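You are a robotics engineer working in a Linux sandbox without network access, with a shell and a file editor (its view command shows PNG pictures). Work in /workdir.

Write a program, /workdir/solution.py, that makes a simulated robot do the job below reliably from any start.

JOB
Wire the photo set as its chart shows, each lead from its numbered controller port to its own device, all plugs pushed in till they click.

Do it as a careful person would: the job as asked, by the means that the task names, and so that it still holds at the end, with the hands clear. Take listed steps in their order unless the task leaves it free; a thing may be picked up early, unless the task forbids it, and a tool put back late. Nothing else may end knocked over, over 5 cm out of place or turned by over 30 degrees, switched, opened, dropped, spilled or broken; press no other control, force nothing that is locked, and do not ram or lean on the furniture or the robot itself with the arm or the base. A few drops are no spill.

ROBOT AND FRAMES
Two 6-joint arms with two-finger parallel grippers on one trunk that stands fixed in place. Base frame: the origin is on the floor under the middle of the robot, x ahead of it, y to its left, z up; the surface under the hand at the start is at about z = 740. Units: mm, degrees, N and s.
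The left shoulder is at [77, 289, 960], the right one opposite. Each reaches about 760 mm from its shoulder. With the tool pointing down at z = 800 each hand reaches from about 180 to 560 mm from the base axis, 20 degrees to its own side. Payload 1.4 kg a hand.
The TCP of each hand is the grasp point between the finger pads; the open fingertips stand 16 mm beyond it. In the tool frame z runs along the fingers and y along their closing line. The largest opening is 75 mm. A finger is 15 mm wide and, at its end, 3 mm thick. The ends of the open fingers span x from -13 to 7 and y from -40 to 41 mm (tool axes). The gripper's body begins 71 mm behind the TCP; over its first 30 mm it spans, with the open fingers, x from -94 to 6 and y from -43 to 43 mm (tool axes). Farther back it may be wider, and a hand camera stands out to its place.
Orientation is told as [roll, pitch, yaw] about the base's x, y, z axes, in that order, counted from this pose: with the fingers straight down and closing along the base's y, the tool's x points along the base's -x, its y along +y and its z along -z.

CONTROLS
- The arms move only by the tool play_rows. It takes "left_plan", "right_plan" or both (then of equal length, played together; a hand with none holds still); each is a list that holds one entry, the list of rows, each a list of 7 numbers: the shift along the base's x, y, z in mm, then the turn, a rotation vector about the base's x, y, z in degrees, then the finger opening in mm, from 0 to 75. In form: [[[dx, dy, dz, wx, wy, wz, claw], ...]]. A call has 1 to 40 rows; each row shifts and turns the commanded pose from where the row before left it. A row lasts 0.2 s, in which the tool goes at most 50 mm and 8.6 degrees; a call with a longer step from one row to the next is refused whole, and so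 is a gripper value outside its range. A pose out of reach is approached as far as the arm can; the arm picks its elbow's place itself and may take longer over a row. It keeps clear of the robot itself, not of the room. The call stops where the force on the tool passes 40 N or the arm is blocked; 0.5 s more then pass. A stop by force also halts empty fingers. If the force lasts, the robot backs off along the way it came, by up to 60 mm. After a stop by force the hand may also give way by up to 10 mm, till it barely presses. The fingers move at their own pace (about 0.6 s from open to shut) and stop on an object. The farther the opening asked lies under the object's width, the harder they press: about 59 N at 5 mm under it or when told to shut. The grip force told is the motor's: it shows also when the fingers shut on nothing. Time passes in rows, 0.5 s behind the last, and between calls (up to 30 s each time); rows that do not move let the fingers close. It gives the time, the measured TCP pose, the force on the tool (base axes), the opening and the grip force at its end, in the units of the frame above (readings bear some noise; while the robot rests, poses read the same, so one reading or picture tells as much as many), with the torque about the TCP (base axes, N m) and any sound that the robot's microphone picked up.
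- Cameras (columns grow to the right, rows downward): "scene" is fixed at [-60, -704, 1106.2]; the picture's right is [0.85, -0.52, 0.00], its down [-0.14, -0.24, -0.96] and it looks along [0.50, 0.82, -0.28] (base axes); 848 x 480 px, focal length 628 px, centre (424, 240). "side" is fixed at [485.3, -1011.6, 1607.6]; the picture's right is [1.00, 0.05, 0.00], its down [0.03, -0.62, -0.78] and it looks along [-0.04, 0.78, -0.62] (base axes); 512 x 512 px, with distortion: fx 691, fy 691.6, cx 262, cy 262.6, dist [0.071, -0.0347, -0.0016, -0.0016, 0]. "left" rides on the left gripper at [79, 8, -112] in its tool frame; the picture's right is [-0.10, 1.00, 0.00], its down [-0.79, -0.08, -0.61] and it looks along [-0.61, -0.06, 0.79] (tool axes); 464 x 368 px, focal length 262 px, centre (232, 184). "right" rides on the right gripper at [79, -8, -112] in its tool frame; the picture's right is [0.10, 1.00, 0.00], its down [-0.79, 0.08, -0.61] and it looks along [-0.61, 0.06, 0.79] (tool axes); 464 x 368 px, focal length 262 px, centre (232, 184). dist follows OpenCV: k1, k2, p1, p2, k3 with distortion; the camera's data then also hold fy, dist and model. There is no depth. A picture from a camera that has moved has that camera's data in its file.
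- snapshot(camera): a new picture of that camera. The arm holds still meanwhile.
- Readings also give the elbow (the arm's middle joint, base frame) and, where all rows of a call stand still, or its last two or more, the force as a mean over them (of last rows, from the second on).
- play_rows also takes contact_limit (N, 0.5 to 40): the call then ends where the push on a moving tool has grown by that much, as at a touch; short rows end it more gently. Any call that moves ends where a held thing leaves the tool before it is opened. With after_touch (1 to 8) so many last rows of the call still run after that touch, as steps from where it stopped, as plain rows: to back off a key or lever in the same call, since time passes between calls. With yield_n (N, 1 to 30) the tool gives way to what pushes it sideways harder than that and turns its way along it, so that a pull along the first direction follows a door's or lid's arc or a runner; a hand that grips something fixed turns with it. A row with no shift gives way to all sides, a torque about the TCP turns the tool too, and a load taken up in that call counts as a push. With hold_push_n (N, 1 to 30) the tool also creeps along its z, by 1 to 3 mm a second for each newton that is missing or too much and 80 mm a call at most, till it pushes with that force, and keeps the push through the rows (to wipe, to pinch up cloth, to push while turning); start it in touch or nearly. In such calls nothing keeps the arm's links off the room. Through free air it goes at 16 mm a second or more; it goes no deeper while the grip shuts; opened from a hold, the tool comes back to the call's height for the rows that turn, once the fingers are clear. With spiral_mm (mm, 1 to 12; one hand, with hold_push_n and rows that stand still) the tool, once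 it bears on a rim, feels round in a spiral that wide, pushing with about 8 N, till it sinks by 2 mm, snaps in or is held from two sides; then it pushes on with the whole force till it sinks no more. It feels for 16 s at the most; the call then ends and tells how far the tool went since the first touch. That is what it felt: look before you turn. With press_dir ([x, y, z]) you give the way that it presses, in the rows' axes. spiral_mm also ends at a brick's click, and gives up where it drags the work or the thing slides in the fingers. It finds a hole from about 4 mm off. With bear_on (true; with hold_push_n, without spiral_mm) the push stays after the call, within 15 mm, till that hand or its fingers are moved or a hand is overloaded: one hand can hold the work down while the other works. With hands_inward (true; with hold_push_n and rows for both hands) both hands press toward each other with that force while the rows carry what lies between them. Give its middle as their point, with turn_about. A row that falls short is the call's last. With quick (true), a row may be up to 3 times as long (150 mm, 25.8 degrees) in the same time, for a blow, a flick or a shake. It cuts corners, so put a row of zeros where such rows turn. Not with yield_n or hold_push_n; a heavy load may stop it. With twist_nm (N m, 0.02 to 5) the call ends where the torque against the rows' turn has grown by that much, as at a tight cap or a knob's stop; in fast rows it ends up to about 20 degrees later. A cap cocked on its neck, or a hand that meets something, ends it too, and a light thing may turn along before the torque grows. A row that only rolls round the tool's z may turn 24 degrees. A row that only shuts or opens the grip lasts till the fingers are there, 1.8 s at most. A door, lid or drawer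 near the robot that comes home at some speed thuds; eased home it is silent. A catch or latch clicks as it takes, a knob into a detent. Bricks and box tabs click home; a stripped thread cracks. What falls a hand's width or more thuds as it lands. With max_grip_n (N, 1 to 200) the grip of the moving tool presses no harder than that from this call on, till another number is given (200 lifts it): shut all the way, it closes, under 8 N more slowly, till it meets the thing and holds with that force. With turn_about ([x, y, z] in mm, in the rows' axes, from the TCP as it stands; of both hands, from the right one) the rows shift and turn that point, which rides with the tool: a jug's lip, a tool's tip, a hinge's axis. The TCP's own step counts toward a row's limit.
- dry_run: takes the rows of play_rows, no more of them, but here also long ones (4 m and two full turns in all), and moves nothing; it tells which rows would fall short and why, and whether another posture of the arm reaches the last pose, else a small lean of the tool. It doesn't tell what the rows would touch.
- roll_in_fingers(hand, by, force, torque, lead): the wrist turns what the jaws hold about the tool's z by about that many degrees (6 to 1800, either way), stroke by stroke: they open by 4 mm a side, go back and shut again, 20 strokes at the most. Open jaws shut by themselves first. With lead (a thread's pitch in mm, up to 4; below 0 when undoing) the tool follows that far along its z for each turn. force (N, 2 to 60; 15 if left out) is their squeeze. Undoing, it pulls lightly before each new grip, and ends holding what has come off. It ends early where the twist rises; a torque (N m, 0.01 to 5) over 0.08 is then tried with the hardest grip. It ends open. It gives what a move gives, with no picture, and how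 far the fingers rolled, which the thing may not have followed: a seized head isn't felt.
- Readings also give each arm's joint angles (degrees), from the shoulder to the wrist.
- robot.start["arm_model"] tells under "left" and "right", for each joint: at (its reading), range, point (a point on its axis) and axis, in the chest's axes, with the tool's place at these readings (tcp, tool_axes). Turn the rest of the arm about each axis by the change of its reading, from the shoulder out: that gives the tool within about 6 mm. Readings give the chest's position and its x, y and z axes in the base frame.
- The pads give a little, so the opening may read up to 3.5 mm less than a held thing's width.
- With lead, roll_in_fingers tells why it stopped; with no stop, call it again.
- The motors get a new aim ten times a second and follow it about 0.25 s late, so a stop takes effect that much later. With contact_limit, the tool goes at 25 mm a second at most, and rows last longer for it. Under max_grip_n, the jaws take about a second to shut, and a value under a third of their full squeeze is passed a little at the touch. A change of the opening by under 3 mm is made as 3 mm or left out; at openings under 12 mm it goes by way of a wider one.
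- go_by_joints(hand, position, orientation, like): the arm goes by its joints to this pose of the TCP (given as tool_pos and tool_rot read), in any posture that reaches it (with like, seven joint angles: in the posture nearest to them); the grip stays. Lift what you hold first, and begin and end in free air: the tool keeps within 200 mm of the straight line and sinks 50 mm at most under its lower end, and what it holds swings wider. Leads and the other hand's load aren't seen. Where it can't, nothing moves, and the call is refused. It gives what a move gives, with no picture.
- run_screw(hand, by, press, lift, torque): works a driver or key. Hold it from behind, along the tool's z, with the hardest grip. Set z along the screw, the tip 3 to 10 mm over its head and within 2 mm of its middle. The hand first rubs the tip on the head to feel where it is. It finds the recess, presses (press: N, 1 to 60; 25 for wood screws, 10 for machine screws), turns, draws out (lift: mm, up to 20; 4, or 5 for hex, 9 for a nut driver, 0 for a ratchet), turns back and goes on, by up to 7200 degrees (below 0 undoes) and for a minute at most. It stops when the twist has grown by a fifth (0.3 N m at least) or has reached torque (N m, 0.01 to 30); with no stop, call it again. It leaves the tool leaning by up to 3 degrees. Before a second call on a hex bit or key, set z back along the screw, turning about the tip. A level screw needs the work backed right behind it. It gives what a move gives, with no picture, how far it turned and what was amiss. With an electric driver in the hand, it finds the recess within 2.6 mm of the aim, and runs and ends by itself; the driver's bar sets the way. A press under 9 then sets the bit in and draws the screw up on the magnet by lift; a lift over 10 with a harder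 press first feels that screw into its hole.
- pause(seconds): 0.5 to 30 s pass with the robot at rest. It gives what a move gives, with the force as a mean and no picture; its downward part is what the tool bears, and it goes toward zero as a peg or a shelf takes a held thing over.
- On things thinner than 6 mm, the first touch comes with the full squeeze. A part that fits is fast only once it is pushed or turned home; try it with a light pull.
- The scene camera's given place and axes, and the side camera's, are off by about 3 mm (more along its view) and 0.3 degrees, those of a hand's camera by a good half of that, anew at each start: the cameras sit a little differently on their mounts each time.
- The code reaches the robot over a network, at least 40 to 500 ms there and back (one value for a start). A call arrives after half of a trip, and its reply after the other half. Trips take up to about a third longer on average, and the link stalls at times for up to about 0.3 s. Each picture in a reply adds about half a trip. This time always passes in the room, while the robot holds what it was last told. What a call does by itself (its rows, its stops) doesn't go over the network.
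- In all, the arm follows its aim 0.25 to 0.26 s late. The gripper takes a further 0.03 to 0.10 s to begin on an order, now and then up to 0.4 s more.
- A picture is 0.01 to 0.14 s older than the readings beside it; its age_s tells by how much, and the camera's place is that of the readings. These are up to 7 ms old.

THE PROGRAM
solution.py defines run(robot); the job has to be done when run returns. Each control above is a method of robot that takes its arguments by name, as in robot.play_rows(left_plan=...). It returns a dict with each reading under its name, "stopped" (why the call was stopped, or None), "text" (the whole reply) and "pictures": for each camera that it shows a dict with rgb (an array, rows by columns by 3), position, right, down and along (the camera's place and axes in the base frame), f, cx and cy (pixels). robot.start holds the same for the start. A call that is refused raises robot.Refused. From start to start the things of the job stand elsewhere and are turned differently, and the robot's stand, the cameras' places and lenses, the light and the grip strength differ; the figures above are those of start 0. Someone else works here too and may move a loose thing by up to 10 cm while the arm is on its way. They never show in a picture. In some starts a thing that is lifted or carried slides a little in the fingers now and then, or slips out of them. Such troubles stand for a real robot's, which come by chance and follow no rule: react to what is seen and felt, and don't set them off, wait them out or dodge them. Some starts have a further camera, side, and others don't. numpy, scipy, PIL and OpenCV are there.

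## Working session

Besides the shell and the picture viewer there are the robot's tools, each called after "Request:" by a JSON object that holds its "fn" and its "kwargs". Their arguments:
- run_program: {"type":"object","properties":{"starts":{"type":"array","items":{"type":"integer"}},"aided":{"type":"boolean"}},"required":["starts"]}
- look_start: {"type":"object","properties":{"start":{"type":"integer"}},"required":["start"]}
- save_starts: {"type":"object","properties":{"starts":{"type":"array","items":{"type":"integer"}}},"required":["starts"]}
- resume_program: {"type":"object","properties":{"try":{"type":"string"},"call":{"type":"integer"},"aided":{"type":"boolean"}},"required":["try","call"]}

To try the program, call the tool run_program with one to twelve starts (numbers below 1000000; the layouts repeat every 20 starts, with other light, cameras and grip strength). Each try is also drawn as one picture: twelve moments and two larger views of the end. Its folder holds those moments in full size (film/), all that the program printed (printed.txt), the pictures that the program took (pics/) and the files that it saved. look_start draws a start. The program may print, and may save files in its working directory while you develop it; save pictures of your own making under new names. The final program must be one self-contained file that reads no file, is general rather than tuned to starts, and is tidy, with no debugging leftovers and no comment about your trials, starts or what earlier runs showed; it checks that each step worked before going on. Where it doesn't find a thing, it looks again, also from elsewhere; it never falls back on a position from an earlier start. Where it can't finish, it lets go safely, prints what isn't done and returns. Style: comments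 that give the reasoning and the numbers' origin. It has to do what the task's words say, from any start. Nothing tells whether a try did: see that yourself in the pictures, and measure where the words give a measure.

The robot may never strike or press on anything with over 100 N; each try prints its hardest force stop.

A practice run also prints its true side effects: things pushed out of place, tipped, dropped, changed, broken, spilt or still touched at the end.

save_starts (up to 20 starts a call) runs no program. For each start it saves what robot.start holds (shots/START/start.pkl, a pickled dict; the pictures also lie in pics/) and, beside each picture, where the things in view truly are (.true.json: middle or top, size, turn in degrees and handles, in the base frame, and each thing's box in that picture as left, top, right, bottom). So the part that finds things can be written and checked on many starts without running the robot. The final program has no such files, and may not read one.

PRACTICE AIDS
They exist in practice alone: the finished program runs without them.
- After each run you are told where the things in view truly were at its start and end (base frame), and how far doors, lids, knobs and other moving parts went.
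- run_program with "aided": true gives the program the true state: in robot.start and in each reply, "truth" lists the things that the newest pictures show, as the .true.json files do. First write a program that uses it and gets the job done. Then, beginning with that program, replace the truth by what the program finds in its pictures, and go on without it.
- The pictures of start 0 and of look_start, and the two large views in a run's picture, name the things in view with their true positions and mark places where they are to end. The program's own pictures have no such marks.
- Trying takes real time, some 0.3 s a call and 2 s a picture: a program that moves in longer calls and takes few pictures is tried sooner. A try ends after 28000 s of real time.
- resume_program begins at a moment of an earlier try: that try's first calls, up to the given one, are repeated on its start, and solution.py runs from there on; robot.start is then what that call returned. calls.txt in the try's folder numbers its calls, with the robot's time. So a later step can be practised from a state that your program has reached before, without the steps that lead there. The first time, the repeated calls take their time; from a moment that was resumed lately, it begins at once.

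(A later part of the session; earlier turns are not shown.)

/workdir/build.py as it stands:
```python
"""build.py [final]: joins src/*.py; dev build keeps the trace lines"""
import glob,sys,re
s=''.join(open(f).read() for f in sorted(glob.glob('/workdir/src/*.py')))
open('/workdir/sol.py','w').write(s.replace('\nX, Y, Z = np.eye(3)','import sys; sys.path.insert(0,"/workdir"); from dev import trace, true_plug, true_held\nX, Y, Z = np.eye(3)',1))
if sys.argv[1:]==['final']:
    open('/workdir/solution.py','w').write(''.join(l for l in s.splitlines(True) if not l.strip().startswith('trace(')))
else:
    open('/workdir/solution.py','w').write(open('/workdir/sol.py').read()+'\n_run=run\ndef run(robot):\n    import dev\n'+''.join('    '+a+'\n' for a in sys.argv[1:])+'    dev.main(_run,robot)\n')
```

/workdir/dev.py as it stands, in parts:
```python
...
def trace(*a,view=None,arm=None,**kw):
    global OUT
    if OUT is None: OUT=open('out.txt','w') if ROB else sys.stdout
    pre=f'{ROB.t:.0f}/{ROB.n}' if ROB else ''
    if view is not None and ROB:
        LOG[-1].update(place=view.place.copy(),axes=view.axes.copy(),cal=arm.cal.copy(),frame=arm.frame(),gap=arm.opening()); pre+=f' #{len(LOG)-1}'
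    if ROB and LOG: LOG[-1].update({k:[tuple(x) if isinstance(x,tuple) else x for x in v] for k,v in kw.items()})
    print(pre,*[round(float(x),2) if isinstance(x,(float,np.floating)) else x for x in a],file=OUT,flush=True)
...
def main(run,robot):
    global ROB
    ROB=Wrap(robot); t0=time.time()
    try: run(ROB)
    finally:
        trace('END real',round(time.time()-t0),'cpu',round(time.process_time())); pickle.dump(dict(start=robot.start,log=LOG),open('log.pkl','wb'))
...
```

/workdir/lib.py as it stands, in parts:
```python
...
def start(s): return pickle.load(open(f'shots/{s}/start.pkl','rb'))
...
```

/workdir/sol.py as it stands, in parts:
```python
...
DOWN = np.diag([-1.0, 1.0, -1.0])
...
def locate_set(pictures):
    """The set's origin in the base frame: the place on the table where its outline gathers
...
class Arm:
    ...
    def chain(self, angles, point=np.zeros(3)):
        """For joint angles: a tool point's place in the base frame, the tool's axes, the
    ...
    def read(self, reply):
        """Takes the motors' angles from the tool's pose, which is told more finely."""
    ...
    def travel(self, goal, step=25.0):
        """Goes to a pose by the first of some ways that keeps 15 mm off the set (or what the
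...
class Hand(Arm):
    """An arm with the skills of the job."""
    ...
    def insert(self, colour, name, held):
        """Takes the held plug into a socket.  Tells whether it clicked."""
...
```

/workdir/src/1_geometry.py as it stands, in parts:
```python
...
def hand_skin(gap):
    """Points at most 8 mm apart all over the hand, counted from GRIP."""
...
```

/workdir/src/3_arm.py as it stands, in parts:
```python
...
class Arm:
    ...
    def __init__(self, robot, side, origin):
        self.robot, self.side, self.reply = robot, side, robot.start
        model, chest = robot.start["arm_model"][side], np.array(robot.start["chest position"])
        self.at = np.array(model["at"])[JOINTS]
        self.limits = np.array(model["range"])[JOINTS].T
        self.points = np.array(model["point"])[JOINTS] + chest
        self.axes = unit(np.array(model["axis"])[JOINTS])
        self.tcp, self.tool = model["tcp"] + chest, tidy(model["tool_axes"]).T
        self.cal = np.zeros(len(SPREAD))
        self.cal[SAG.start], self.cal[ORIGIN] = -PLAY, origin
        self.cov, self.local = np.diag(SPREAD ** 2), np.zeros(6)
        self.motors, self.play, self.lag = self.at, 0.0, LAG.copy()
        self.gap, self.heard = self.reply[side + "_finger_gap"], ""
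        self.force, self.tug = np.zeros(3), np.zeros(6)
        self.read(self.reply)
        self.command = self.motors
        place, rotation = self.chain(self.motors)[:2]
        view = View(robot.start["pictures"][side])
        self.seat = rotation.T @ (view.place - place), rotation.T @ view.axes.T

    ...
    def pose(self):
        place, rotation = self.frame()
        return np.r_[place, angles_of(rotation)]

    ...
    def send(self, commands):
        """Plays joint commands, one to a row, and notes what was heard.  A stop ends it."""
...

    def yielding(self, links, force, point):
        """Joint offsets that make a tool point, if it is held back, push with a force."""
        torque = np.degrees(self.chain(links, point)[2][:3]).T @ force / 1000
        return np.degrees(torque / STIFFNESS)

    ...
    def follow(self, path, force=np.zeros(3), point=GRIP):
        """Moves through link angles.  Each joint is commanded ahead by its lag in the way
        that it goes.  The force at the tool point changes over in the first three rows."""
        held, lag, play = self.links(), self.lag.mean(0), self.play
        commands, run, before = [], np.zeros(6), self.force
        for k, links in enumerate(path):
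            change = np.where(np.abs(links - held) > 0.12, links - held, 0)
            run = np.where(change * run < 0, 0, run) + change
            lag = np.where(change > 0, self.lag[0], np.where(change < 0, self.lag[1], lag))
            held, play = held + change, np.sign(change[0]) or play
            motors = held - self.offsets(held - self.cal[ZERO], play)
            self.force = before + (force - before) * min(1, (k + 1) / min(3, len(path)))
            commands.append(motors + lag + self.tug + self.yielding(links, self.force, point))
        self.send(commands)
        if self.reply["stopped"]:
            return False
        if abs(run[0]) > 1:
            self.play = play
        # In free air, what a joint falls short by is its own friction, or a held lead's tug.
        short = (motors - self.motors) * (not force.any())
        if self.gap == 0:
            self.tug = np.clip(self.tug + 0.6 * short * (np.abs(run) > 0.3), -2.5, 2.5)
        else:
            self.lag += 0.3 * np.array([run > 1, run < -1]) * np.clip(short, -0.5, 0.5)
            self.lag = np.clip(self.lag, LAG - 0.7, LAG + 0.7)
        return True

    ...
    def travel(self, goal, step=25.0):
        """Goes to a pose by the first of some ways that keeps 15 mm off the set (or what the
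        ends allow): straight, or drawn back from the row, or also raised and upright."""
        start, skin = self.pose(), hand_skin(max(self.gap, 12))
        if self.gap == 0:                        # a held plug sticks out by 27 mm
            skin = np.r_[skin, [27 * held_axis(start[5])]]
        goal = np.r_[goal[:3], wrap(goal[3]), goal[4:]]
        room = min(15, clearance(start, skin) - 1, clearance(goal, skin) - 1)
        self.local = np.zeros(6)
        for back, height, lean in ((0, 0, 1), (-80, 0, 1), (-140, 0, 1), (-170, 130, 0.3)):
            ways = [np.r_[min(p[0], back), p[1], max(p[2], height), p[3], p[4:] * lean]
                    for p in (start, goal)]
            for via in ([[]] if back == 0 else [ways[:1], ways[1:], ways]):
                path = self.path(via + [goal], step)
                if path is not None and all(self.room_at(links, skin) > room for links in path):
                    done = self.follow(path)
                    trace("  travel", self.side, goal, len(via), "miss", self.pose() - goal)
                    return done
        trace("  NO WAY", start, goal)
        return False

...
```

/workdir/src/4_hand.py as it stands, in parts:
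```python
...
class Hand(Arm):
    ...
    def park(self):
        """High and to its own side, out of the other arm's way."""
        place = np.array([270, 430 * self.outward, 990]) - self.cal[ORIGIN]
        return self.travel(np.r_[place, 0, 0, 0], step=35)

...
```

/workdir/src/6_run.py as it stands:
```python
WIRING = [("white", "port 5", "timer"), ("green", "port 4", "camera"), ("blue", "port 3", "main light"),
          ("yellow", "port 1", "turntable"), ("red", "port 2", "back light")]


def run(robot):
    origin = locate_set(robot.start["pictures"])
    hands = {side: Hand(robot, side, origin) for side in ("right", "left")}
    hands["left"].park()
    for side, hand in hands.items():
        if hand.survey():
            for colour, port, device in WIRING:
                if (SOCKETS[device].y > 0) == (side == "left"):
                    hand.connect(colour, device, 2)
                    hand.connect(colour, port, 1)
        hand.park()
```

View /workdir/runs/011_start6/film.png

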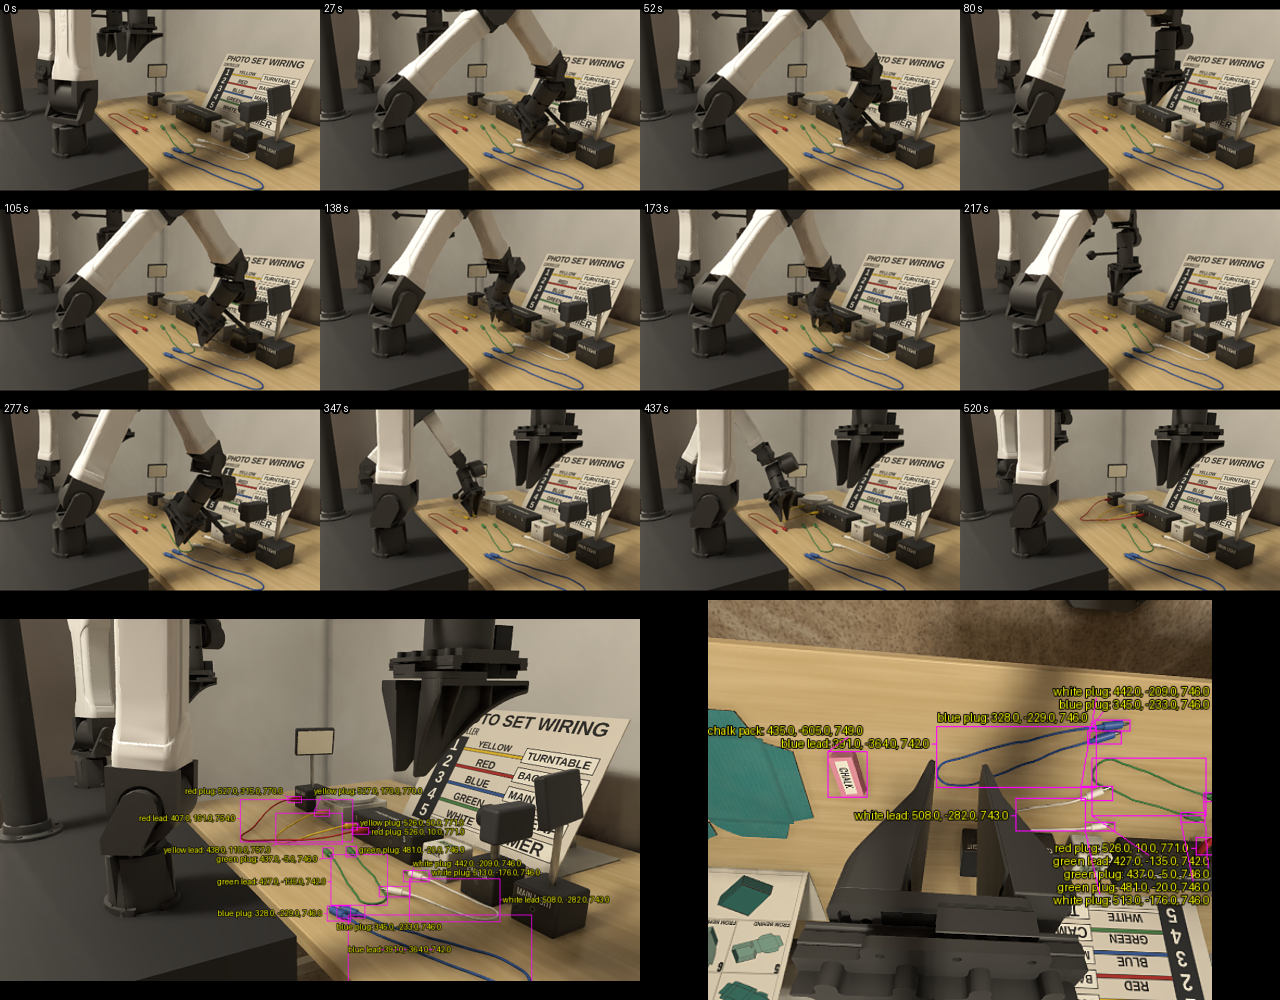

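```bash
cd /workdir && head -8 runs/011_start6/calls.txt | cut -c1-300; cat runs/011_start6/printed.txt | head; grep -n "SURVEY left" runs/011_start6/out.txt; sed -n '/SURVEY left/,$p' runs/011_start6/out.txt | grep -v "  move\|  look\|travel\|found" | cut -c1-170
```

```text
1 3.2 s play_rows
2 3.3 s snapshot
3 5.0 s play_rows
4 5.1 s snapshot
5 6.8 s play_rows
6 6.9 s snapshot
7 8.8 s play_rows
8 8.8 s snapshot
223:331/188 SURVEY left [-0.6 -0.3 -0.7 -0.3 -0.9  2.3] [549.1 -36.  738.2] {'yellow': [-78.0, 157.0], 'red': [-224.0, 27.0], 'green': [-62.0, 9.0], 'blue': [-197.0, -204.0], 'white': [-27.0, -150.0]}
331/188 SURVEY left [-0.6 -0.3 -0.7 -0.3 -0.9  2.3] [549.1 -36.  738.2] {'yellow': [-78.0, 157.0], 'red': [-224.0, 27.0], 'green': [-62.0, 9.0], 'blue': [-197.0, -204.0],
344/192   close yellow [-77.2 158.    5.8] -78.17 0.74 [-77.5 154.    6.  -77.    0. ]
348/195 GRIP yellow 10.9 [-76.1 157.    5.7 -77.9   0.1  35.5]
349/197   held yellow [ 1.4 -0.6  0.5] 32.97 0.69 [-1.4 -2.3  1.9  0.   0.  35.3]
353/199   held yellow [ 2.1 -0.6 -1.8] 30.97 0.58 [ 1.6 -2.5  0.9  0.2 -2.  33.3]
358/202 TOUCH turntable 0.0 [-3.3 -4.1  9.9]
359/203 SWEEP -4.0 -12 [-3.6 -4.  -8.7]
361/204 SWEEP -2.7 12 [-2.2 -2.1  6.7]
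363/205 SWEEP -1.4 -12 [ 0.2 -0.5  3.6]
363/206   held yellow [ 2.4 -0.6 -2. ] 29.97 0.72 [ 1.6 -2.7  0.4 -0.2 -4.  31.7]
363/206 CAUGHT 
368/207 PUSH 6 [ 2.  -0.9  6.3] [ 0.4 -0.1 -0.3]  [2.5, -0.9, -0.6]
372/208 PUSH 12 [4.4 0.3 7. ] [ 0.4  0.  -0.3]  [0.0, -2.3, -2.2]
377/209 PUSH 17 [8.9 0.7 7.1] [ 0.9 -0.3  0.4] snap [-2.2, -1.7, -5.4]
381/212 RESULT yellow turntable True
386/216   close yellow [-113.6  124.4    5.8] -59.5 0.74 [-113.5  122.     6.   -60.     0. ]
390/219 GRIP yellow 10.9 [-115.2  125.2    5.9  -59.8    0.1   34.7]
392/221   held yellow [ 0.3 -0.6  1. ] 32.69 0.7 [-0.5 -1.5  1.9 -0.   0.  34.9]
395/223   held yellow [ 2.1 -1.2 -0.2] 27.19 0.67 [ 0.7 -1.8  1.5 -0.9 -3.  32.4]
399/226 TOUCH port 1 0.0 [-3.  -4.6  9.3]
401/227 SWEEP -4.0 -12 [-3.5 -5.8 -9.8]
403/228 SWEEP -2.7 12 [-2.7 -1.4  2.8]
404/229 SWEEP -1.4 -12 [-3.6 -2.  -8.7]
406/230 SWEEP -0.1 12 [-2.6  2.1  2.7]
408/231 SWEEP 1.2 -12 [0.2 0.7 3.7]
408/232   held yellow [ 6.  -0.6 -6.7] 27.19 0.81 [ 0.5 -1.9  0.  -1.2 -7.  27.9]
408/232 CAUGHT 
412/233 PUSH 6 [1.7 0.  6.2] [ 0.3 -0.2 -0.4]  [4.4, -5.2, -1.7]
417/234 PUSH 12 [4.2 1.  6.6] [0.3 0.2 0.1]  [2.3, -7.2, -1.0]
422/235 PUSH 17 [6.2 1.8 7.1] [0.4 0.5 0.5]  [-7.3, -3.5, -3.5]
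426/236 PUSH 21 [10.4  2.6  6.3] [0.9 0.1 1.2] snap [-9.7, -3.3, -5.0]
431/239 RESULT yellow port 1 True
437/243   close red [-181.3   29.3    5.8] -85.83 0.78 [-181.5   29.     6.   -85.     0. ]
441/246 GRIP red 10.9 [-181.8   29.9    6.7  -84.9   -0.4   34.9]
442/248   held red [-1.  -1.2  4.4] 34.93 0.76 [ 1.5 -1.   1.7  0.   0.  35.2]
447/250   held red [ 1.2 -1.8  1.2] 32.43 0.62 [ 3.1 -4.6  0.6 -0.4  0.  34.6]
451/253 TOUCH back light -40.0 [ 0.7 -2.1 10.5]
452/254 SWEEP -4.0 -12 [ 4.8 -2.   0.4]
452/255   held red [ 0.1 -2.4  1.4] 24.43 0.8 [ 4.1 -4.7 -0.2 -0.8 -1.  33.6]
452/255 CAUGHT 
457/256 PUSH 6 [7.4 0.3 2.2] [ 0.9 -0.3 -0.7]  [2.8, 6.1, -2.1]
462/257 PUSH 12 [9.7 0.8 2.7] [ 0.8 -0.1 -0.5]  [0.3, 5.7, -2.7]
467/258 PUSH 17 [12.9  1.3  2.9] [ 0.8  0.2 -0.5] snap [-2.2, 6.1, -4.4]
470/261 RESULT red back light True
478/265   close red [-223.3   25.2    5.8] -79.33 0.75 [-222.5   26.     6.   -78.     0. ]
482/268 GRIP red 10.9 [-224.2   25.6    7.1  -78.5   -0.6   35. ]
484/270   held red [ 1.  -2.4  2.1] 32.98 0.72 [ 2.7 -1.8  1.5 -0.2  0.  35.4]
487/272   held red [ 1.7 -2.4  1.8] 27.48 0.67 [ 2.9 -1.7 -1.  -0.6 -2.  32.9]
492/275 TOUCH port 2 0.0 [ 1.  -0.7 11.6]
494/276 SWEEP -4.0 -12 [ 3.4 -0.8  1.3]
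494/277   held red [ 5.2 -1.8 -5.3] 25.48 0.85 [ 3.2 -2.  -2.2  0.3 -7.  27.9]
494/277 CAUGHT 
499/278 PUSH 6 [6.7 0.1 3.8] [ 0.3 -0.1 -0.3]  [6.0, -8.6, 1.0]
503/279 PUSH 12 [9.3 1.  4.1] [0.5 0.2 0.2]  [-0.5, -6.5, -1.6]
508/280 PUSH 17 [11.7  2.4  4.8] [0.8 0.5 0.8]  [-4.3, -5.6, -2.0]
513/281 PUSH 21 [16.   3.1  3.9] [1.5 0.3 1.4] snap [-7.3, -6.2, -4.1]
517/284 RESULT red port 2 True
520/285 END real 710 cpu 28
```

```bash
cd /workdir && python build.py && cat sol.py > solution.py && cat >> solution.py <<'E'
def go(robot):
    origin = locate_set(robot.start["pictures"])
    h=Hand(robot,'right',origin); h.gap=24
    def show(r): trace({k:v for k,v in r.items() if not k.startswith(('left','right','chest','pic','truth','text'))}); trace([l for l in r['text'].split('\n') if not l.startswith(('left','right','chest'))])
    for p in h.overviews[1:]:
        h.travel(p,step=35); show(h.reply)
    h.travel(h.overviews[1]); show(h.reply)
    show(robot.dry_run(right_plan=[[[0]*6+[24]]]))
    for k in (0,1):
        p,R=h.chain(h.command)[:2]; m=R@DOWN
        ang=np.degrees([np.arctan2(m[2,1],m[2,2]),-np.arcsin(m[2,0]),np.arctan2(m[1,0],m[0,0])])
        r=robot.go_by_joints(hand='right',position=p.tolist(),orientation=ang.tolist(),like=np.insert(h.command,2,0).tolist()); show(r); h.read(r); trace(h.command-h.motors)
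        h.travel(h.overviews[0]); h.travel(h.overviews[1])
def run(robot):
    import dev; dev.main(go,robot)
E
```

```text
(no output)
```

Request:
{"fn": "run_program", "kwargs": {"starts": [6], "aided": true}}

```text
start 6: the program ran to its end; ended at 16 s after 10 calls; force stops 0; side effects: none; picture: runs/012_start6/film.png
truly, at the start (base frame, mm): yellow lead middle [423.0, 210.0, 743.0]; yellow plug middle [423.0, 114.0, 746.0], turned -167.0 degrees; yellow plug middle [464.0, 124.0, 746.0], turned -167.0 degrees; red lead middle [326.0, 140.0, 742.0]; red plug middle [318.0, -5.0, 746.0], turned -175.0 degrees; red plug middle [360.0, -1.0, 746.0], turned -175.0 degrees; blue lead middle [402.0, -349.0, 742.0]; blue plug middle [331.0, -222.0, 746.0], turned 21.0 degrees; blue plug middle [370.0, -207.0, 746.0], turned 21.0 degrees; green lead middle [421.0, -142.0, 742.0]; green plug middle [428.0, -15.0, 746.0], turned -11.0 degrees; green plug middle [469.0, -23.0, 746.0], turned -11.0 degrees; white lead middle [503.0, -282.0, 742.0]; white plug middle [442.0, -209.0, 746.0], turned 34.0 degrees; white plug middle [477.0, -185.0, 746.0], turned 34.0 degrees
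truly, at the end (base frame, mm): yellow lead middle [423.0, 210.0, 743.0]; yellow plug middle [423.0, 114.0, 746.0], turned -167.0 degrees; yellow plug middle [464.0, 124.0, 746.0], turned -167.0 degrees; red lead middle [326.0, 140.0, 742.0]; red plug middle [318.0, -5.0, 746.0], turned -175.0 degrees; red plug middle [360.0, -1.0, 746.0], turned -175.0 degrees; blue lead middle [402.0, -349.0, 742.0]; blue plug middle [331.0, -222.0, 746.0], turned 21.0 degrees; blue plug middle [370.0, -207.0, 746.0], turned 21.0 degrees; green lead middle [421.0, -142.0, 742.0]; green plug middle [428.0, -15.0, 746.0], turned -11.0 degrees; green plug middle [469.0, -23.0, 746.0], turned -11.0 degrees; white lead middle [503.0, -282.0, 742.0]; white plug middle [442.0, -209.0, 746.0], turned 34.0 degrees; white plug middle [477.0, -185.0, 746.0], turned 34.0 degrees
```

```bash
cd /workdir && cut -c1-700 runs/012_start6/out.txt
```

```text
2/1   travel right [-225. -160.  195.    0.    0.    3.] 0 miss [-3.  -2.1 -1.4 -0.7 -0.8 -0.7]
2/1 {'stopped': None, 't': 2.2}
2/1 ['t: 2.2']
4/2   travel right [-225.   10.  195.    0.    0.    3.] 0 miss [ -1.6 -15.5  -1.2   0.4  -0.1  -0. ]
4/2 {'stopped': None, 't': 3.8}
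4/2 ['t: 3.8']
6/3   travel right [-225. -160.  195.    0.    0.    3.] 0 miss [  2.1 -17.1  -0.3  -0.7   0.1   0.5]
6/3 {'stopped': None, 't': 5.8}
6/3 ['t: 5.8']
6/4 {'stopped': None, 'every row is in reach': ''}
6/4 ['every row is in reach']
7/5 {'stopped': None, 't': 6.8}
7/5 ['t: 6.8']
7/5 [ 0.3 -0.1 -0.7 -0.7 -0.4  1.1]
9/6   travel right [-225. -330.  195.    0.    0.    3.] 0 miss [ 0.2  0.7 -0.3 -0.7 -0.  -0.7]
11/7   travel right [-225. -160.  195.    0.    0.    3.] 0 miss [-0.8  1.  -1.4  1.1 -0.1 -0.3]
12/8 {'stopped': None, 't': 11.6}
12/8 ['t: 11.6']
12/8 [ 0.1  0.9 -1.3  0.8  0.6  0.8]
14/9   travel right [-225. -330.  195.    0.    0.    3.] 0 miss [ 3.2 -1.8 -1.8 -0.8 -0.1  0.1]
16/10   travel right [-225. -160.  195.    0.    0.    3.] 0 miss [-1.4 -1.1 -2.   0.6 -0.2 -0.4]
16/10 END real 12 cpu 1
```

```bash
cd /workdir && python - <<'E'
s=open('src/3_arm.py').read()
s=s.replace('''    def yielding(self''','''    def resync(self):
        """Rows add to a command that the robot may have cut short without a word (near its
        limits or its other arm).  This states the command anew; it needs free air."""
        place, rotation = self.chain(self.command)[:2]
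        m = rotation @ DOWN
        angles = np.arctan2(m[2, 1], m[2, 2]), -np.arcsin(m[2, 0]), np.arctan2(m[1, 0], m[0, 0])
        try:
            self.read(self.robot.go_by_joints(
                hand=self.side, position=place.tolist(), orientation=np.degrees(angles).tolist(),
                like=np.insert(self.command, 2, 0).tolist()))
            self.in_doubt = False
        except self.robot.Refused as refusal:
            trace("REFUSED", refusal)
            self.in_doubt = True

    def yielding(self''')
s=s.replace('''        self.force, self.tug = np.zeros(3), np.zeros(6)
''','''        self.force, self.tug, self.in_doubt = np.zeros(3), np.zeros(6), True
''')
s=s.replace('''        self.send(commands)
        if self.reply["stopped"]:
            return False
''','''        self.send(commands)
        self.in_doubt |= np.linalg.norm(force) > 10
        if self.reply["stopped"]:
            return False
''')
s=s.replace('''        start, skin = self.pose(), hand_skin(max(self.gap, 12))
''','''        if self.in_doubt:
            self.resync()
        start, skin = self.pose(), hand_skin(max(self.gap, 12))
''')
s=s.replace('''                    trace("  travel", self.side, goal, len(via), "miss", self.pose() - goal)
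''','''                    trace("  travel", self.side, goal, len(via), "miss", self.pose() - goal)
                    self.in_doubt = np.linalg.norm(self.pose()[:3] - goal[:3]) > 8
''')
open('src/3_arm.py','w').write(s)
s=open('src/4_hand.py').read()
s=s.replace("np.array([270, 430 * self.outward, 990])","np.array([290, 450 * self.outward, 930])").replace("np.r_[place, 0, 0, 0], step=35","np.r_[place, 0, 0, 10], step=35")
open('src/4_hand.py','w').write(s)
E
python build.py
```

```text
(no output)
```

Request:
{"fn": "run_program", "kwargs": {"starts": [6,0,1], "aided": true}}

```text
start 6: the program ran to its end; ended at 665 s after 387 calls; force stops 2, the hardest at 40 N; side effects: none; picture: runs/013_start6/film.png
truly, at the start (base frame, mm): yellow lead middle [423.0, 210.0, 743.0]; yellow plug middle [423.0, 114.0, 746.0], turned -167.0 degrees; yellow plug middle [464.0, 124.0, 746.0], turned -167.0 degrees; red lead middle [326.0, 140.0, 742.0]; red plug middle [318.0, -5.0, 746.0], turned -175.0 degrees; red plug middle [360.0, -1.0, 746.0], turned -175.0 degrees; blue lead middle [402.0, -349.0, 742.0]; blue plug middle [331.0, -222.0, 746.0], turned 21.0 degrees; blue plug middle [370.0, -207.0, 746.0], turned 21.0 degrees; green lead middle [421.0, -142.0, 742.0]; green plug middle [428.0, -15.0, 746.0], turned -11.0 degrees; green plug middle [469.0, -23.0, 746.0], turned -11.0 degrees; white lead middle [503.0, -282.0, 742.0]; white plug middle [442.0, -209.0, 746.0], turned 34.0 degrees; white plug middle [477.0, -185.0, 746.0], turned 34.0 degrees
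truly, at the end (base frame, mm): yellow lead middle [437.0, 109.0, 757.0]; yellow plug middle [526.0, 50.0, 771.0], turned -90.0 degrees; yellow plug middle [527.0, 170.0, 770.0], turned -89.0 degrees; red lead middle [407.0, 162.0, 755.0]; red plug middle [526.0, 10.0, 771.0], turned -89.0 degrees; red plug middle [527.0, 315.0, 770.0], turned -90.0 degrees; blue lead middle [416.0, -209.0, 753.0]; blue plug middle [522.0, -32.0, 770.0], turned -86.0 degrees; blue plug middle [526.0, -385.0, 770.0], turned -90.0 degrees; green lead middle [447.0, -196.0, 762.0]; green plug middle [528.0, -71.0, 770.0], turned -89.0 degrees; green plug middle [529.0, -285.0, 770.0], turned -90.0 degrees; white lead middle [449.0, -146.0, 760.0]; white plug middle [528.0, -110.0, 770.0], turned -89.0 degrees; white plug middle [528.0, -190.0, 770.0], turned -91.0 degrees; chalk pack middle [435.0, -605.0, 749.0], turned 7.0 degrees
truly, parts that move: teal club box left lid wing turns from 90 (shut) to 0 (open) degrees: 0 at the start, 0 to 0 on the way, 0 at the end

start 0: the program ran to its end; ended at 527 s after 300 calls; force stops 0; side effects: none; picture: runs/013_start0/film.png
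truly, at the start (base frame, mm): yellow lead middle [488.0, 286.0, 743.0]; yellow plug middle [459.0, 195.0, 746.0], turned 174.0 degrees; yellow plug middle [501.0, 191.0, 746.0], turned 176.0 degrees; red lead middle [421.0, 270.0, 743.0]; red plug middle [344.0, 143.0, 746.0], turned 156.0 degrees; red plug middle [386.0, 133.0, 746.0], turned 164.0 degrees; blue lead middle [310.0, -267.0, 743.0]; blue plug middle [299.0, -121.0, 746.0], turned -3.0 degrees; blue plug middle [341.0, -126.0, 746.0], turned -9.0 degrees; green lead middle [432.0, -121.0, 742.0]; green plug middle [348.0, -24.0, 746.0], turned 32.0 degrees; green plug middle [384.0, -2.0, 746.0], turned 32.0 degrees; white lead middle [354.0, -303.0, 743.0]; white plug middle [390.0, -214.0, 746.0], turned -32.0 degrees; white plug middle [424.0, -233.0, 746.0], turned -33.0 degrees
truly, at the end (base frame, mm): yellow lead middle [527.0, 224.0, 769.0]; yellow plug middle [440.0, 143.0, 746.0], turned 138.0 degrees; yellow plug middle [592.0, 154.0, 812.0], turned -132.0 degrees; red lead middle [467.0, 244.0, 744.0]; red plug middle [344.0, 143.0, 746.0], turned 144.0 degrees; red plug middle [402.0, 136.0, 746.0], turned 117.0 degrees; blue lead middle [444.0, -207.0, 759.0]; blue plug middle [526.0, -30.0, 771.0], turned -92.0 degrees; blue plug middle [526.0, -385.0, 770.0], turned -91.0 degrees; green lead middle [483.0, -174.0, 766.0]; green plug middle [529.0, -70.0, 770.0], turned 90.0 degrees; green plug middle [528.0, -285.0, 770.0], turned -90.0 degrees; white lead middle [465.0, -198.0, 759.0]; white plug middle [529.0, -110.0, 770.0], turned -89.0 degrees; white plug middle [529.0, -190.0, 770.0], turned -90.0 degrees; chalk pack middle [435.0, -605.0, 749.0], turned 7.0 degrees

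start 1: the program ran to its end; ended at 522 s after 302 calls; force stops 3, the hardest at 64 N; side effects: none; picture: runs/013_start1/film.png
truly, at the start (base frame, mm): yellow lead middle [349.0, 310.0, 743.0]; yellow plug middle [353.0, 214.0, 746.0], turned -164.0 degrees; yellow plug middle [394.0, 226.0, 746.0], turned -164.0 degrees; red lead middle [278.0, 110.0, 742.0]; red plug middle [279.0, -36.0, 746.0], turned -171.0 degrees; red plug middle [320.0, -30.0, 746.0], turned -171.0 degrees; blue lead middle [303.0, -246.0, 742.0]; blue plug middle [268.0, -105.0, 746.0], turned 6.0 degrees; blue plug middle [309.0, -101.0, 746.0], turned 6.0 degrees; green lead middle [383.0, -66.0, 742.0]; green plug middle [407.0, 60.0, 746.0], turned -20.0 degrees; green plug middle [446.0, 45.0, 746.0], turned -20.0 degrees; white lead middle [459.0, -368.0, 742.0]; white plug middle [415.0, -281.0, 746.0], turned 16.0 degrees; white plug middle [456.0, -269.0, 746.0], turned 16.0 degrees
truly, at the end (base frame, mm): yellow lead middle [387.0, 110.0, 756.0]; yellow plug middle [476.0, 50.0, 771.0], turned -91.0 degrees; yellow plug middle [476.0, 169.0, 770.0], turned -89.0 degrees; red lead middle [357.0, 162.0, 754.0]; red plug middle [476.0, 10.0, 771.0], turned -91.0 degrees; red plug middle [477.0, 315.0, 770.0], turned -90.0 degrees; blue lead middle [269.0, -252.0, 742.0]; blue plug middle [248.0, -110.0, 746.0], turned 8.0 degrees; blue plug middle [261.0, -109.0, 746.0], turned 8.0 degrees; green lead middle [358.0, -171.0, 752.0]; green plug middle [478.0, -70.0, 770.0], turned -90.0 degrees; green plug middle [468.0, -283.0, 768.0], turned -97.0 degrees; white lead middle [459.0, -368.0, 742.0]; white plug middle [416.0, -280.0, 746.0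], turned 16.0 degrees; white plug middle [456.0, -269.0, 746.0], turned 16.0 degrees; chalk pack middle [385.0, -605.0, 749.0], turned 7.0 degrees
```

```bash
cd /workdir; for d in runs/013*; do echo $d; grep -E "RESULT|NO WAY|FAILED|STOPPED|REFUSED|END|GRIP" $d/out.txt | cut -c1-130; done
```

```text
runs/013_start0
32/23 GRIP white 10.4 [-123.4 -208.3    1.    57.3    0.7   34.5]
96/58 RESULT white timer True
106/66 GRIP white 10.1 [-165.  -147.6    2.    80.5    0.6   35. ]
157/88 RESULT white port 5 True
170/96 GRIP green 10.7 [-160.7   20.2    3.8  124.3    0.5   41.2]
195/110 RESULT green camera True
209/118 GRIP green 10.7 [-230.    -5.     4.8  142.3   -0.1   35. ]
260/147 RESULT green port 4 True
272/155 GRIP blue 11.1 [-199.6  -61.5    4.8  120.6    0.1   35. ]
311/173 RESULT blue main light True
323/181 GRIP blue 10.9 [-239.8  -93.9    4.   103.5    0.3   34.7]
390/216 RESULT blue port 3 True
430/243 GRIP yellow 10.4 [-33.6 230.2   5.2 -79.6   0.7  34.9]
495/270 RESULT yellow turntable False
527/300 END real 1344 cpu 28
runs/013_start1
39/23 STOPPED stopped in row 17 (right hand): the arm was blocked; the commanded pose is now the measured one
50/28 STOPPED stopped in row 5 (right hand): the arm was blocked (forearm on something outside); the commanded pose is now the mea
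50/28   move right [ -35.3 -243.3   10.8   90.3  -10.    35. ] miss [17.7 -0.1 32.2 -0.6 -4.1 -1.6] FAILED
61/33 STOPPED stopped in row 5 (right hand): the arm was blocked (forearm on something outside); the commanded pose is now the mea
61/33   move right [ -34.9 -243.8   10.8   91.   -10.    35. ] miss [14.9  5.1 36.4  0.8 -4.5 -0.6] FAILED
71/37 STOPPED stopped in row 19 (right hand): the arm was blocked; the commanded pose is now the measured one
80/41 STOPPED stopped in row 19 (right hand): the arm was blocked; the commanded pose is now the measured one
81/42   NO WAY [ -72.7 -249.7   59.2   89.6   -1.1   31.8] [-130.    87.5  150.     0.     0.     0. ]
95/51 GRIP green 11.0 [-44.8  70.1   4.4  68.9   0.6  42.4]
140/79 STOPPED stopped in row 6 (right hand): the force on the tool passed its limit at 40 N (the readings are from after the stop
144/82 RESULT green camera False
145/83   NO WAY [ -55.1 -260.1   39.6    4.1   -1.    59.9] [-130.    87.7  150.     0.     0.     0. ]
168/100 GRIP green 11.0 [-90.7  71.6   5.2  73.7   0.4  34.8]
203/116 RESULT green port 4 True
221/126 GRIP blue 22.0 [-219.6  -82.     5.2   77.     0.6   34.7]
240/138 STOPPED stopped in row 1 (right hand): the force on the tool passed its limit at 52 N (the readings are from after the sto
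240/138 GRIP blue 12.9 [-214.2  -73.2   17.9   83.7    1.5   36.5]
264/150 GRIP blue 22.0 [-216.3  -77.8    6.    84.6    1.6   34.2]
284/160 GRIP blue 21.7 [-217.6  -78.8    6.    89.5    0.8   35.4]
302/170 GRIP blue 0.0 [-216.4  -77.6   14.4   91.7    0.9   36.8]
319/180 STOPPED stopped in row 1 (right hand): the force on the tool passed its limit at 64 N (the readings are from after the sto
319/180 GRIP blue 0.0 [-208.   -78.5    6.1   85.9   -0.2   35.5]
357/206 GRIP yellow 11.0 [-96.9 261.    5.1 -73.7  -0.   35.3]
385/222 RESULT yellow turntable True
395/230 GRIP yellow 11.0 [-107.6  120.5    4.9  -55.3   -0.4   35.4]
424/246 RESULT yellow port 1 True
435/254 GRIP red 11.0 [-172.7    2.2    5.8  -81.7   -0.6   35.1]
471/274 RESULT red back light True
484/283 GRIP red 11.0 [-214.8   -5.6    6.7  -76.6   -0.6   35.1]
518/300 RESULT red port 2 True
522/302 END real 925 cpu 26
runs/013_start6
35/23 GRIP white 11.2 [ -62.7 -156.9    3.7  100.     0.2   34.8]
87/53 RESULT white timer True
96/61 GRIP white 10.9 [ -43.3 -189.2    3.8  -15.7   -0.3   34.8]
134/79 RESULT white port 5 True
146/88 GRIP green 11.1 [-75.2   3.5   4.7  79.9   0.7  42.1]
219/135 RESULT green camera False
235/147 GRIP green 10.9 [ -30.7 -255.4    5.4  -12.8   -4.9   41.7]
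259/162 RESULT green camera True
271/170 GRIP green 11.1 [-111.5    9.4    4.6   87.5    0.5   34.9]
313/190 RESULT green port 4 True
326/198 STOPPED stopped in row 1 (right hand): the force on the tool passed its limit at 40 N (the readings are from after the sto
326/198 GRIP blue 11.2 [-171.4 -177.7    6.8  112.9    0.5   35.3]
331/201 STOPPED stopped in row 13 (right hand): the arm was blocked; the commanded pose is now the measured one
334/204 RESULT blue main light False
347/212 GRIP blue 10.9 [-120.8 -189.6    5.3   88.1    0.3   34.7]
389/232 RESULT blue main light True
401/240 GRIP blue 11.1 [-202.  -254.9    6.3   88.2   -0.    34.7]
443/257 STOPPED stopped in row 11 (right hand): the force on the tool passed its limit at 40 N (the readings are from after the st
447/260 RESULT blue port 3 False
492/294 GRIP yellow 10.9 [-75.7 157.5   6.1 -76.1   0.1  34.8]
525/311 RESULT yellow turntable True
536/319 GRIP yellow 10.9 [-111.2  122.1    5.9  -57.6    0.1   34.8]
570/335 RESULT yellow port 1 True
581/343 GRIP red 10.9 [-181.9   29.3    6.8  -85.7   -0.5   35. ]
618/362 RESULT red back light True
630/370 GRIP red 10.9 [-222.8   25.1    7.4  -75.1   -0.4   34.8]
660/385 RESULT red port 2 True
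665/387 END real 1483 cpu 29
```

```bash
cd /workdir; sed -n '/SURVEY left/,$p' runs/013_start0/out.txt | cut -c1-150
```

```text
406/231 SURVEY left [-0.7  0.6  0.   4.4 -0.  -1.3] [523.9 -30.5 739.8] {'yellow': [-82.0, 231.0], 'red': [-199.0, 174.0], 'blue': [5.0, -18.0], 'whit
413/232   travel left [-130.   231.3  150.     0.     0.     0. ] 0 miss [10.8 -1.7 -1.2 -0.  -0.3  2.5]
413/233 #45   look [ 32.8 156. ] rings 0 shift [0. 0. 0. 0. 0. 0.]
413/233   found yellow [-98.7 227.1   5.8] -97.5 0.84 [-82.5 225.    6.  -96.    0. ]
413/233   found yellow [-57.1 223.3   5.8] -95.83 0.84 [-40.5 221.    6.  -94.    0. ]
418/235   travel left [-57.1 223.3  40.8 -87.8   0.   35. ] 0 miss [ 0.8  1.5 -0.4  1.  -0.1 -0.5]
418/236 #46   look [41.7 55. ] rings 0 shift [ 2.8 -0.8  0.5 -0.   0.4 -0.1]
418/236   close yellow [-45.8 212.7   5.8] -106.0 0.06 [-40.5 221.    6.  -94.    0. ]
422/237   travel left [-138.7  227.1  150.     0.     0.     0. ] 0 miss [-1.  -0.7  0.7 -0.1 -0.3 -0.2]
422/238 #47   look [121.7 142. ] rings 0 shift [ 1.   0.6  1.  -0.3  0.2  0.2]
422/238   found yellow [-83.8 227.5   5.8] -96.67 0.86 [-82.5 225.    6.  -96.    0. ]
422/238   found yellow [-40.9 224.5   5.8] -94.83 0.72 [-40.5 221.    6.  -94.    0. ]
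427/239   travel left [-40.9 224.5  40.8 -78.8   0.   35. ] 0 miss [ 2.   2.4  1.8  0.9  0.1 -0.4]
427/240 #48   look [ 84.2 119. ] rings 0 shift [ 0.4  0.4  0.4  0.6 -0.  -0.1]
427/240   close yellow [-38.2 230.6   5.8] -96.0 0.84 [-40.5 221.    6.  -94.    0. ]
428/241   move left [-38.2 230.6  10.8 -80.    0.   35. ] miss [ 0.1 -1.3 -0.9 -0.4  0.4  0.3] 
429/242   move left [-38.2 230.6   4.8 -80.    0.   35. ] miss [ 0.6 -1.6  0.6  0.3 -0.   0.1] 
430/243 GRIP yellow 10.4 [-33.6 230.2   5.2 -79.6   0.7  34.9]
432/244   move left [-33.6 230.2  50.2 -79.6   0.7  34.9] miss [-1.1 -0.4 -1.3 -0.1 -0.4 -0. ] 
432/245 #49   look [41.2 55. ] rings 0 shift [-1.8 -1.4 -0.8 -0.5 -0.2 -0. ]
432/245   held yellow [-3.8 -0.6  8.2] 31.36 0.68 [-3.7 -3.7  5.   1.2  0.  34.8]
435/246   travel left [-64.5 199.1  54.4   0.    0.   31.4] 0 miss [-0.8 -1.1 -2.2 -1.  -0.  -0.4]
435/247 #50   look [157.8 188. ] rings 3 shift [ 1.  -0.9  0.3 -0.7 -0.1 -0. ]
435/247   held yellow [ 3.8 -0.6  3.4] 51.36 0.67 [-0.8 -0.3  3.4  0.2 -4.  30.9]
437/248   move left [-40.3 199.1  43.3  -0.    0.   51.4] miss [-9.9  4.8 -9.3  0.2  1.1 -2.6] 
439/249   move left [-27.3 199.1  42.3  -0.    0.   51.4] miss [ 1.6 -5.4  2.4 -0.8 -0.6  0.9] 
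440/250   move left [-21.3 199.1  42.3  -0.    0.   51.4] miss [-3.8 -3.   0.3 -0.5  0.3 -0.5] 
440/250 TOUCH turntable 0.0 [-2.9 -7.2  8.1]
442/251   move left [-24.1 199.1  22.3  -0.    0.   51.4] miss [-1.3 -2.8  1.4 -0.3  0.2 -0.1] 
442/251 SWEEP -4.0 -12 [ -3.2  -6.9 -10.6]
444/252   move left [-24.1 200.4  46.3  -0.    0.   51.4] miss [-0.5 -1.8 -2.7 -0.3  0.1 -0.2] 
444/252 SWEEP -2.7 12 [-2.4 -4.6  9.2]
445/253   move left [-24.1 201.7  22.3  -0.    0.   51.4] miss [-0.7 -2.2  2.6 -0.1 -0.1  0.2] 
445/253 SWEEP -1.4 -12 [-2.6 -3.7 -9.3]
447/254   move left [-24.1 203.   46.3  -0.    0.   51.4] miss [ 0.2 -1.6 -2.2 -0.1 -0.  -0.1] 
447/254 SWEEP -0.1 12 [-1.7 -1.8  9.8]
449/255   move left [-24.1 204.3  22.3  -0.    0.   51.4] miss [ 0.2 -2.1  3.  -0.4  0.1  0.1] 
449/255 SWEEP 1.2 -12 [-1.6 -1.  -9. ]
451/256   move left [-24.1 205.6  46.3  -0.    0.   51.4] miss [ 0.6 -1.4 -0.5 -0.1  0.1  0.1] 
451/256 SWEEP 2.5 12 [-1.2  1.1 11.5]
452/257   move left [-24.1 206.9  22.3  -0.    0.   51.4] miss [ 0.4 -2.8  3.8 -0.2 -0.1  0.3] 
452/257 SWEEP 3.8 -12 [-1.5  0.9 -8.1]
454/258   move left [-24.1 208.2  46.3  -0.    0.   51.4] miss [ 1.1 -1.2 -0.1 -0.2 -0.   0.2] 
454/258 SWEEP 5.1 12 [-0.8  3.8 12. ]
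454/259 #51   look [142.3 208. ] rings 2 shift [-1.3 -0.6 -2.   0.2 -0.5 -0.5]
454/259   held yellow [ 4.9 -0.6  4.4] 63.86 0.68 [-1.1 -3.2  1.9  6.  26.  51. ]
454/259 CAUGHT 
459/260 PUSH 6 [-0.7  5.9  9.4] [ 0.9 -0.4 -1.2]  [-3.0, 0.5, 2.5]
464/261 PUSH 12 [11.9 10.5 22.9] [ 2.4 -0.5  1.7]  [-6.6, -0.2, 2.1]
468/262 PUSH 17 [13.1 12.1 23.9] [ 2.5 -0.4  1.8]  [-11.8, 1.9, 3.9]
473/263 PUSH 21 [14.6 13.5 24.6] [ 3.1 -0.1  2.2]  [-15.6, 1.6, 4.0]
477/264 PUSH 24 [15.2 15.4 26.5] [ 3.3 -0.1  2.5]  [-17.7, 2.2, 1.9]
482/265 PUSH 27 [101.7  13.8 172.2] [  6.2 -10.5  29.1]  [1.2, -0.3, 4.1]
487/266 PUSH 27 [102.8  15.2 172.3] [  6.2 -10.7  29.3]  [2.2, -0.1, 4.0]
491/267 PUSH 27 [ 99.2  16.  167. ] [  6.4 -10.4  28.7]  [2.0, 0.4, 2.5]
495/270   move left [ 49.6 212.6 210.2   6.4 -11.8  83. ] miss [-1.4 -0.2 -4.3  0.2 -0.2 -0.2] 
495/270 RESULT yellow turntable False
500/272   travel left [-130.   227.5  150.     0.     0.     0. ] 0 miss [ 2.7 -2.6  0.5 -0.6 -0.7  0.4]
500/273 #52   look [127.2 156. ] rings 0 shift [2.7 0.4 1.1 0.2 0.  0.6]
500/273   found yellow [-102.8  175.5    5.8] -131.5 0.88 [-101.5  173.     6.  -132.     0. ]
501/274   travel left [-225.  330.  195.    0.    0.    3.] 0 miss [-0.8  0.   5.1  0.5  0.2 -0.2]
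501/275 #53   look [126.7 142. ] rings 0 shift [ 0.1  0.6  0.2  0.5 -0.   0.1]
501/275   found yellow [-100.9  176.8    5.8] -132.67 0.9 [-101.5  173.     6.  -132.     0. ]
503/276   travel left [-225.  160.  195.    0.    0.    3.] 0 miss [ 0.2  0.9 -2.  -0.8  0.2 -0.3]
503/277 #54   look [184.2 222. ] rings 0 shift [-0.4  0.5 -0.4 -0.3  0.3 -0.1]
505/278   travel left [-225.  -10.  195.    0.    0.    3.] 0 miss [ 1.6 -2.6 -0.5 -0.2 -0.5  0.5]
505/279 #55   look [232. 261.] rings 0 shift [ 1.4  1.2 -0.2 -0.2  0.3  0.3]
505/279   found yellow [-99.5 178.5   5.8] -131.83 0.86 [-101.5  173.     6.  -132.     0. ]
505/279   found yellow [-45.3 245.7   5.8] 64.0 0.47 [-101.5  173.     6.  -132.     0. ]
509/280   travel left [-45.3 245.7  40.8  64.    0.   35. ] 0 miss [-0.5 -2.8 -0.5  0.   0.2 -0.7]
509/281 #56   look [35.2 44. ] rings 1 shift [ 1.  -0.1  0.7  0.  -0.2 -0. ]
509/281   close yellow [-46.6 244.8   5.8] 64.5 0.34 [-101.5  173.     6.  -132.     0. ]
512/282   travel left [-139.5  178.5  150.     0.     0.     0. ] 0 miss [-1.6  0.5  2.   0.1 -0.4 -0.2]
512/283 #57   look [136.9 172. ] rings 0 shift [1.7 2.3 1.2 0.8 0.2 0.2]
512/283   found yellow [-102.   176.5    5.8] -131.5 0.9 [-101.5  173.     6.  -132.     0. ]
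514/284   travel left [-142.   176.5  150.     0.     0.     0. ] 0 miss [1.  0.4 0.4 0.5 0.1 0. ]
514/285 #58   look [125.6 167. ] rings 0 shift [-2.3  1.3  0.   0.1  0.3 -0.5]
514/285   found yellow [-101.7  175.9    5.8] -131.0 0.91 [-101.5  173.     6.  -132.     0. ]
515/286   travel left [-141.7  175.9  150.     0.     0.     0. ] 0 miss [ 1.   0.8 -1.1 -0.3 -0.1  0.2]
515/287 #59   look [136.7 170. ] rings 0 shift [-2.2  2.3 -0.7  0.5  0.4 -0.6]
515/287   found yellow [-102.3  175.9    5.8] -131.5 0.9 [-101.5  173.     6.  -132.     0. ]
517/288   travel left [-239.2  174.5  150.     0.     0.     0. ] 0 miss [-0.1  0.2  2.8  0.1 -0.1  0.1]
517/289 #60   look [115. 147.] rings 0 shift [-2.7  2.4 -1.   0.1  0.6 -0.7]
517/289   found red [-198.4  174.8    5.8] -125.33 0.87 [-197.5  173.     6.  -126.     0. ]
517/289   found red [-137.5  169.1    5.8] -154.0 0.83 [-139.5  166.     6.  -153.     0. ]
517/289   found red [ -6.8 338.6   5.8] -99.33 0.45 [-139.5  166.     6.  -153.     0. ]
518/290   travel left [-238.4  174.8  150.     0.     0.     0. ] 0 miss [-0.1 -0.1  0.4 -0.5 -0.3  0.2]
518/291 #61   look [119.6 151. ] rings 0 shift [-1.1  1.9 -0.5  0.5  0.4 -0.4]
518/291   found red [-198.1  175.7    5.8] -125.83 0.88 [-197.5  173.     6.  -126.     0. ]
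518/291   found red [-137.9  169.5    5.8] -153.5 0.85 [-139.5  166.     6.  -153.     0. ]
518/291   found red [ -6.8 344.8   5.8] 87.33 0.46 [-139.5  166.     6.  -153.     0. ]
519/292   travel left [-238.1  175.7  150.     0.     0.     0. ] 0 miss [-2.1  2.   0.3  0.2  0.7 -0.4]
519/293 #62   look [108.9 143. ] rings 0 shift [-0.9 -0.2 -0.2 -0.2 -0.  -0.2]
519/293   found red [-198.2  175.3    5.8] -126.17 0.88 [-197.5  173.     6.  -126.     0. ]
519/293   found red [-137.9  169.2    5.8] -154.5 0.82 [-139.5  166.     6.  -153.     0. ]
521/294   travel left [-238.2  175.3  150.     0.     0.     0. ] 0 miss [ 0.9 -0.4  1.1 -0.2 -0.1  0.2]
521/295 #63   look [114.3 147. ] rings 0 shift [-1.7  2.5 -0.8  0.4  0.6 -0.5]
521/295   found red [-198.1  175.8    5.8] -125.83 0.88 [-197.5  173.     6.  -126.     0. ]
521/295   found red [-137.8  169.4    5.8] -154.5 0.87 [-139.5  166.     6.  -153.     0. ]
522/296   travel left [-238.1  175.8  150.     0.     0.     0. ] 0 miss [ 0.3 -1.8  0.1  0.3 -0.2  0.1]
522/297 #64   look [119. 150.] rings 0 shift [-0.9  1.  -0.4 -0.   0.3 -0.2]
522/297   found red [-198.6  175.2    5.8] -125.33 0.88 [-197.5  173.     6.  -126.     0. ]
522/297   found red [-138.3  169.1    5.8] -154.0 0.86 [-139.5  166.     6.  -153.     0. ]
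522/297   found red [ -6.  347.2   5.8] 88.17 0.45 [-139.5  166.     6.  -153.     0. ]
524/298   travel left [-238.6  175.2  150.     0.     0.     0. ] 0 miss [ 1.2  0.1  0.5 -0.3 -0.   0.2]
524/299 #65   look [114.5 151. ] rings 0 shift [-1.   0.7 -0.6  0.4  0.1 -0.3]
524/299   found red [-198.2  175.9    5.8] -125.83 0.88 [-197.5  173.     6.  -126.     0. ]
524/299   found red [-138.1  169.4    5.8] -154.0 0.84 [-139.5  166.     6.  -153.     0. ]
524/299   found red [ -6.4 344.    5.8] 85.5 0.45 [-139.5  166.     6.  -153.     0. ]
527/300   travel left [-228.1  482.1  191.1    0.     0.    10. ] 0 miss [-0.9  0.3 -0.4  0.9 -0.  -0.9]
527/300 END real 1344 cpu 28
```

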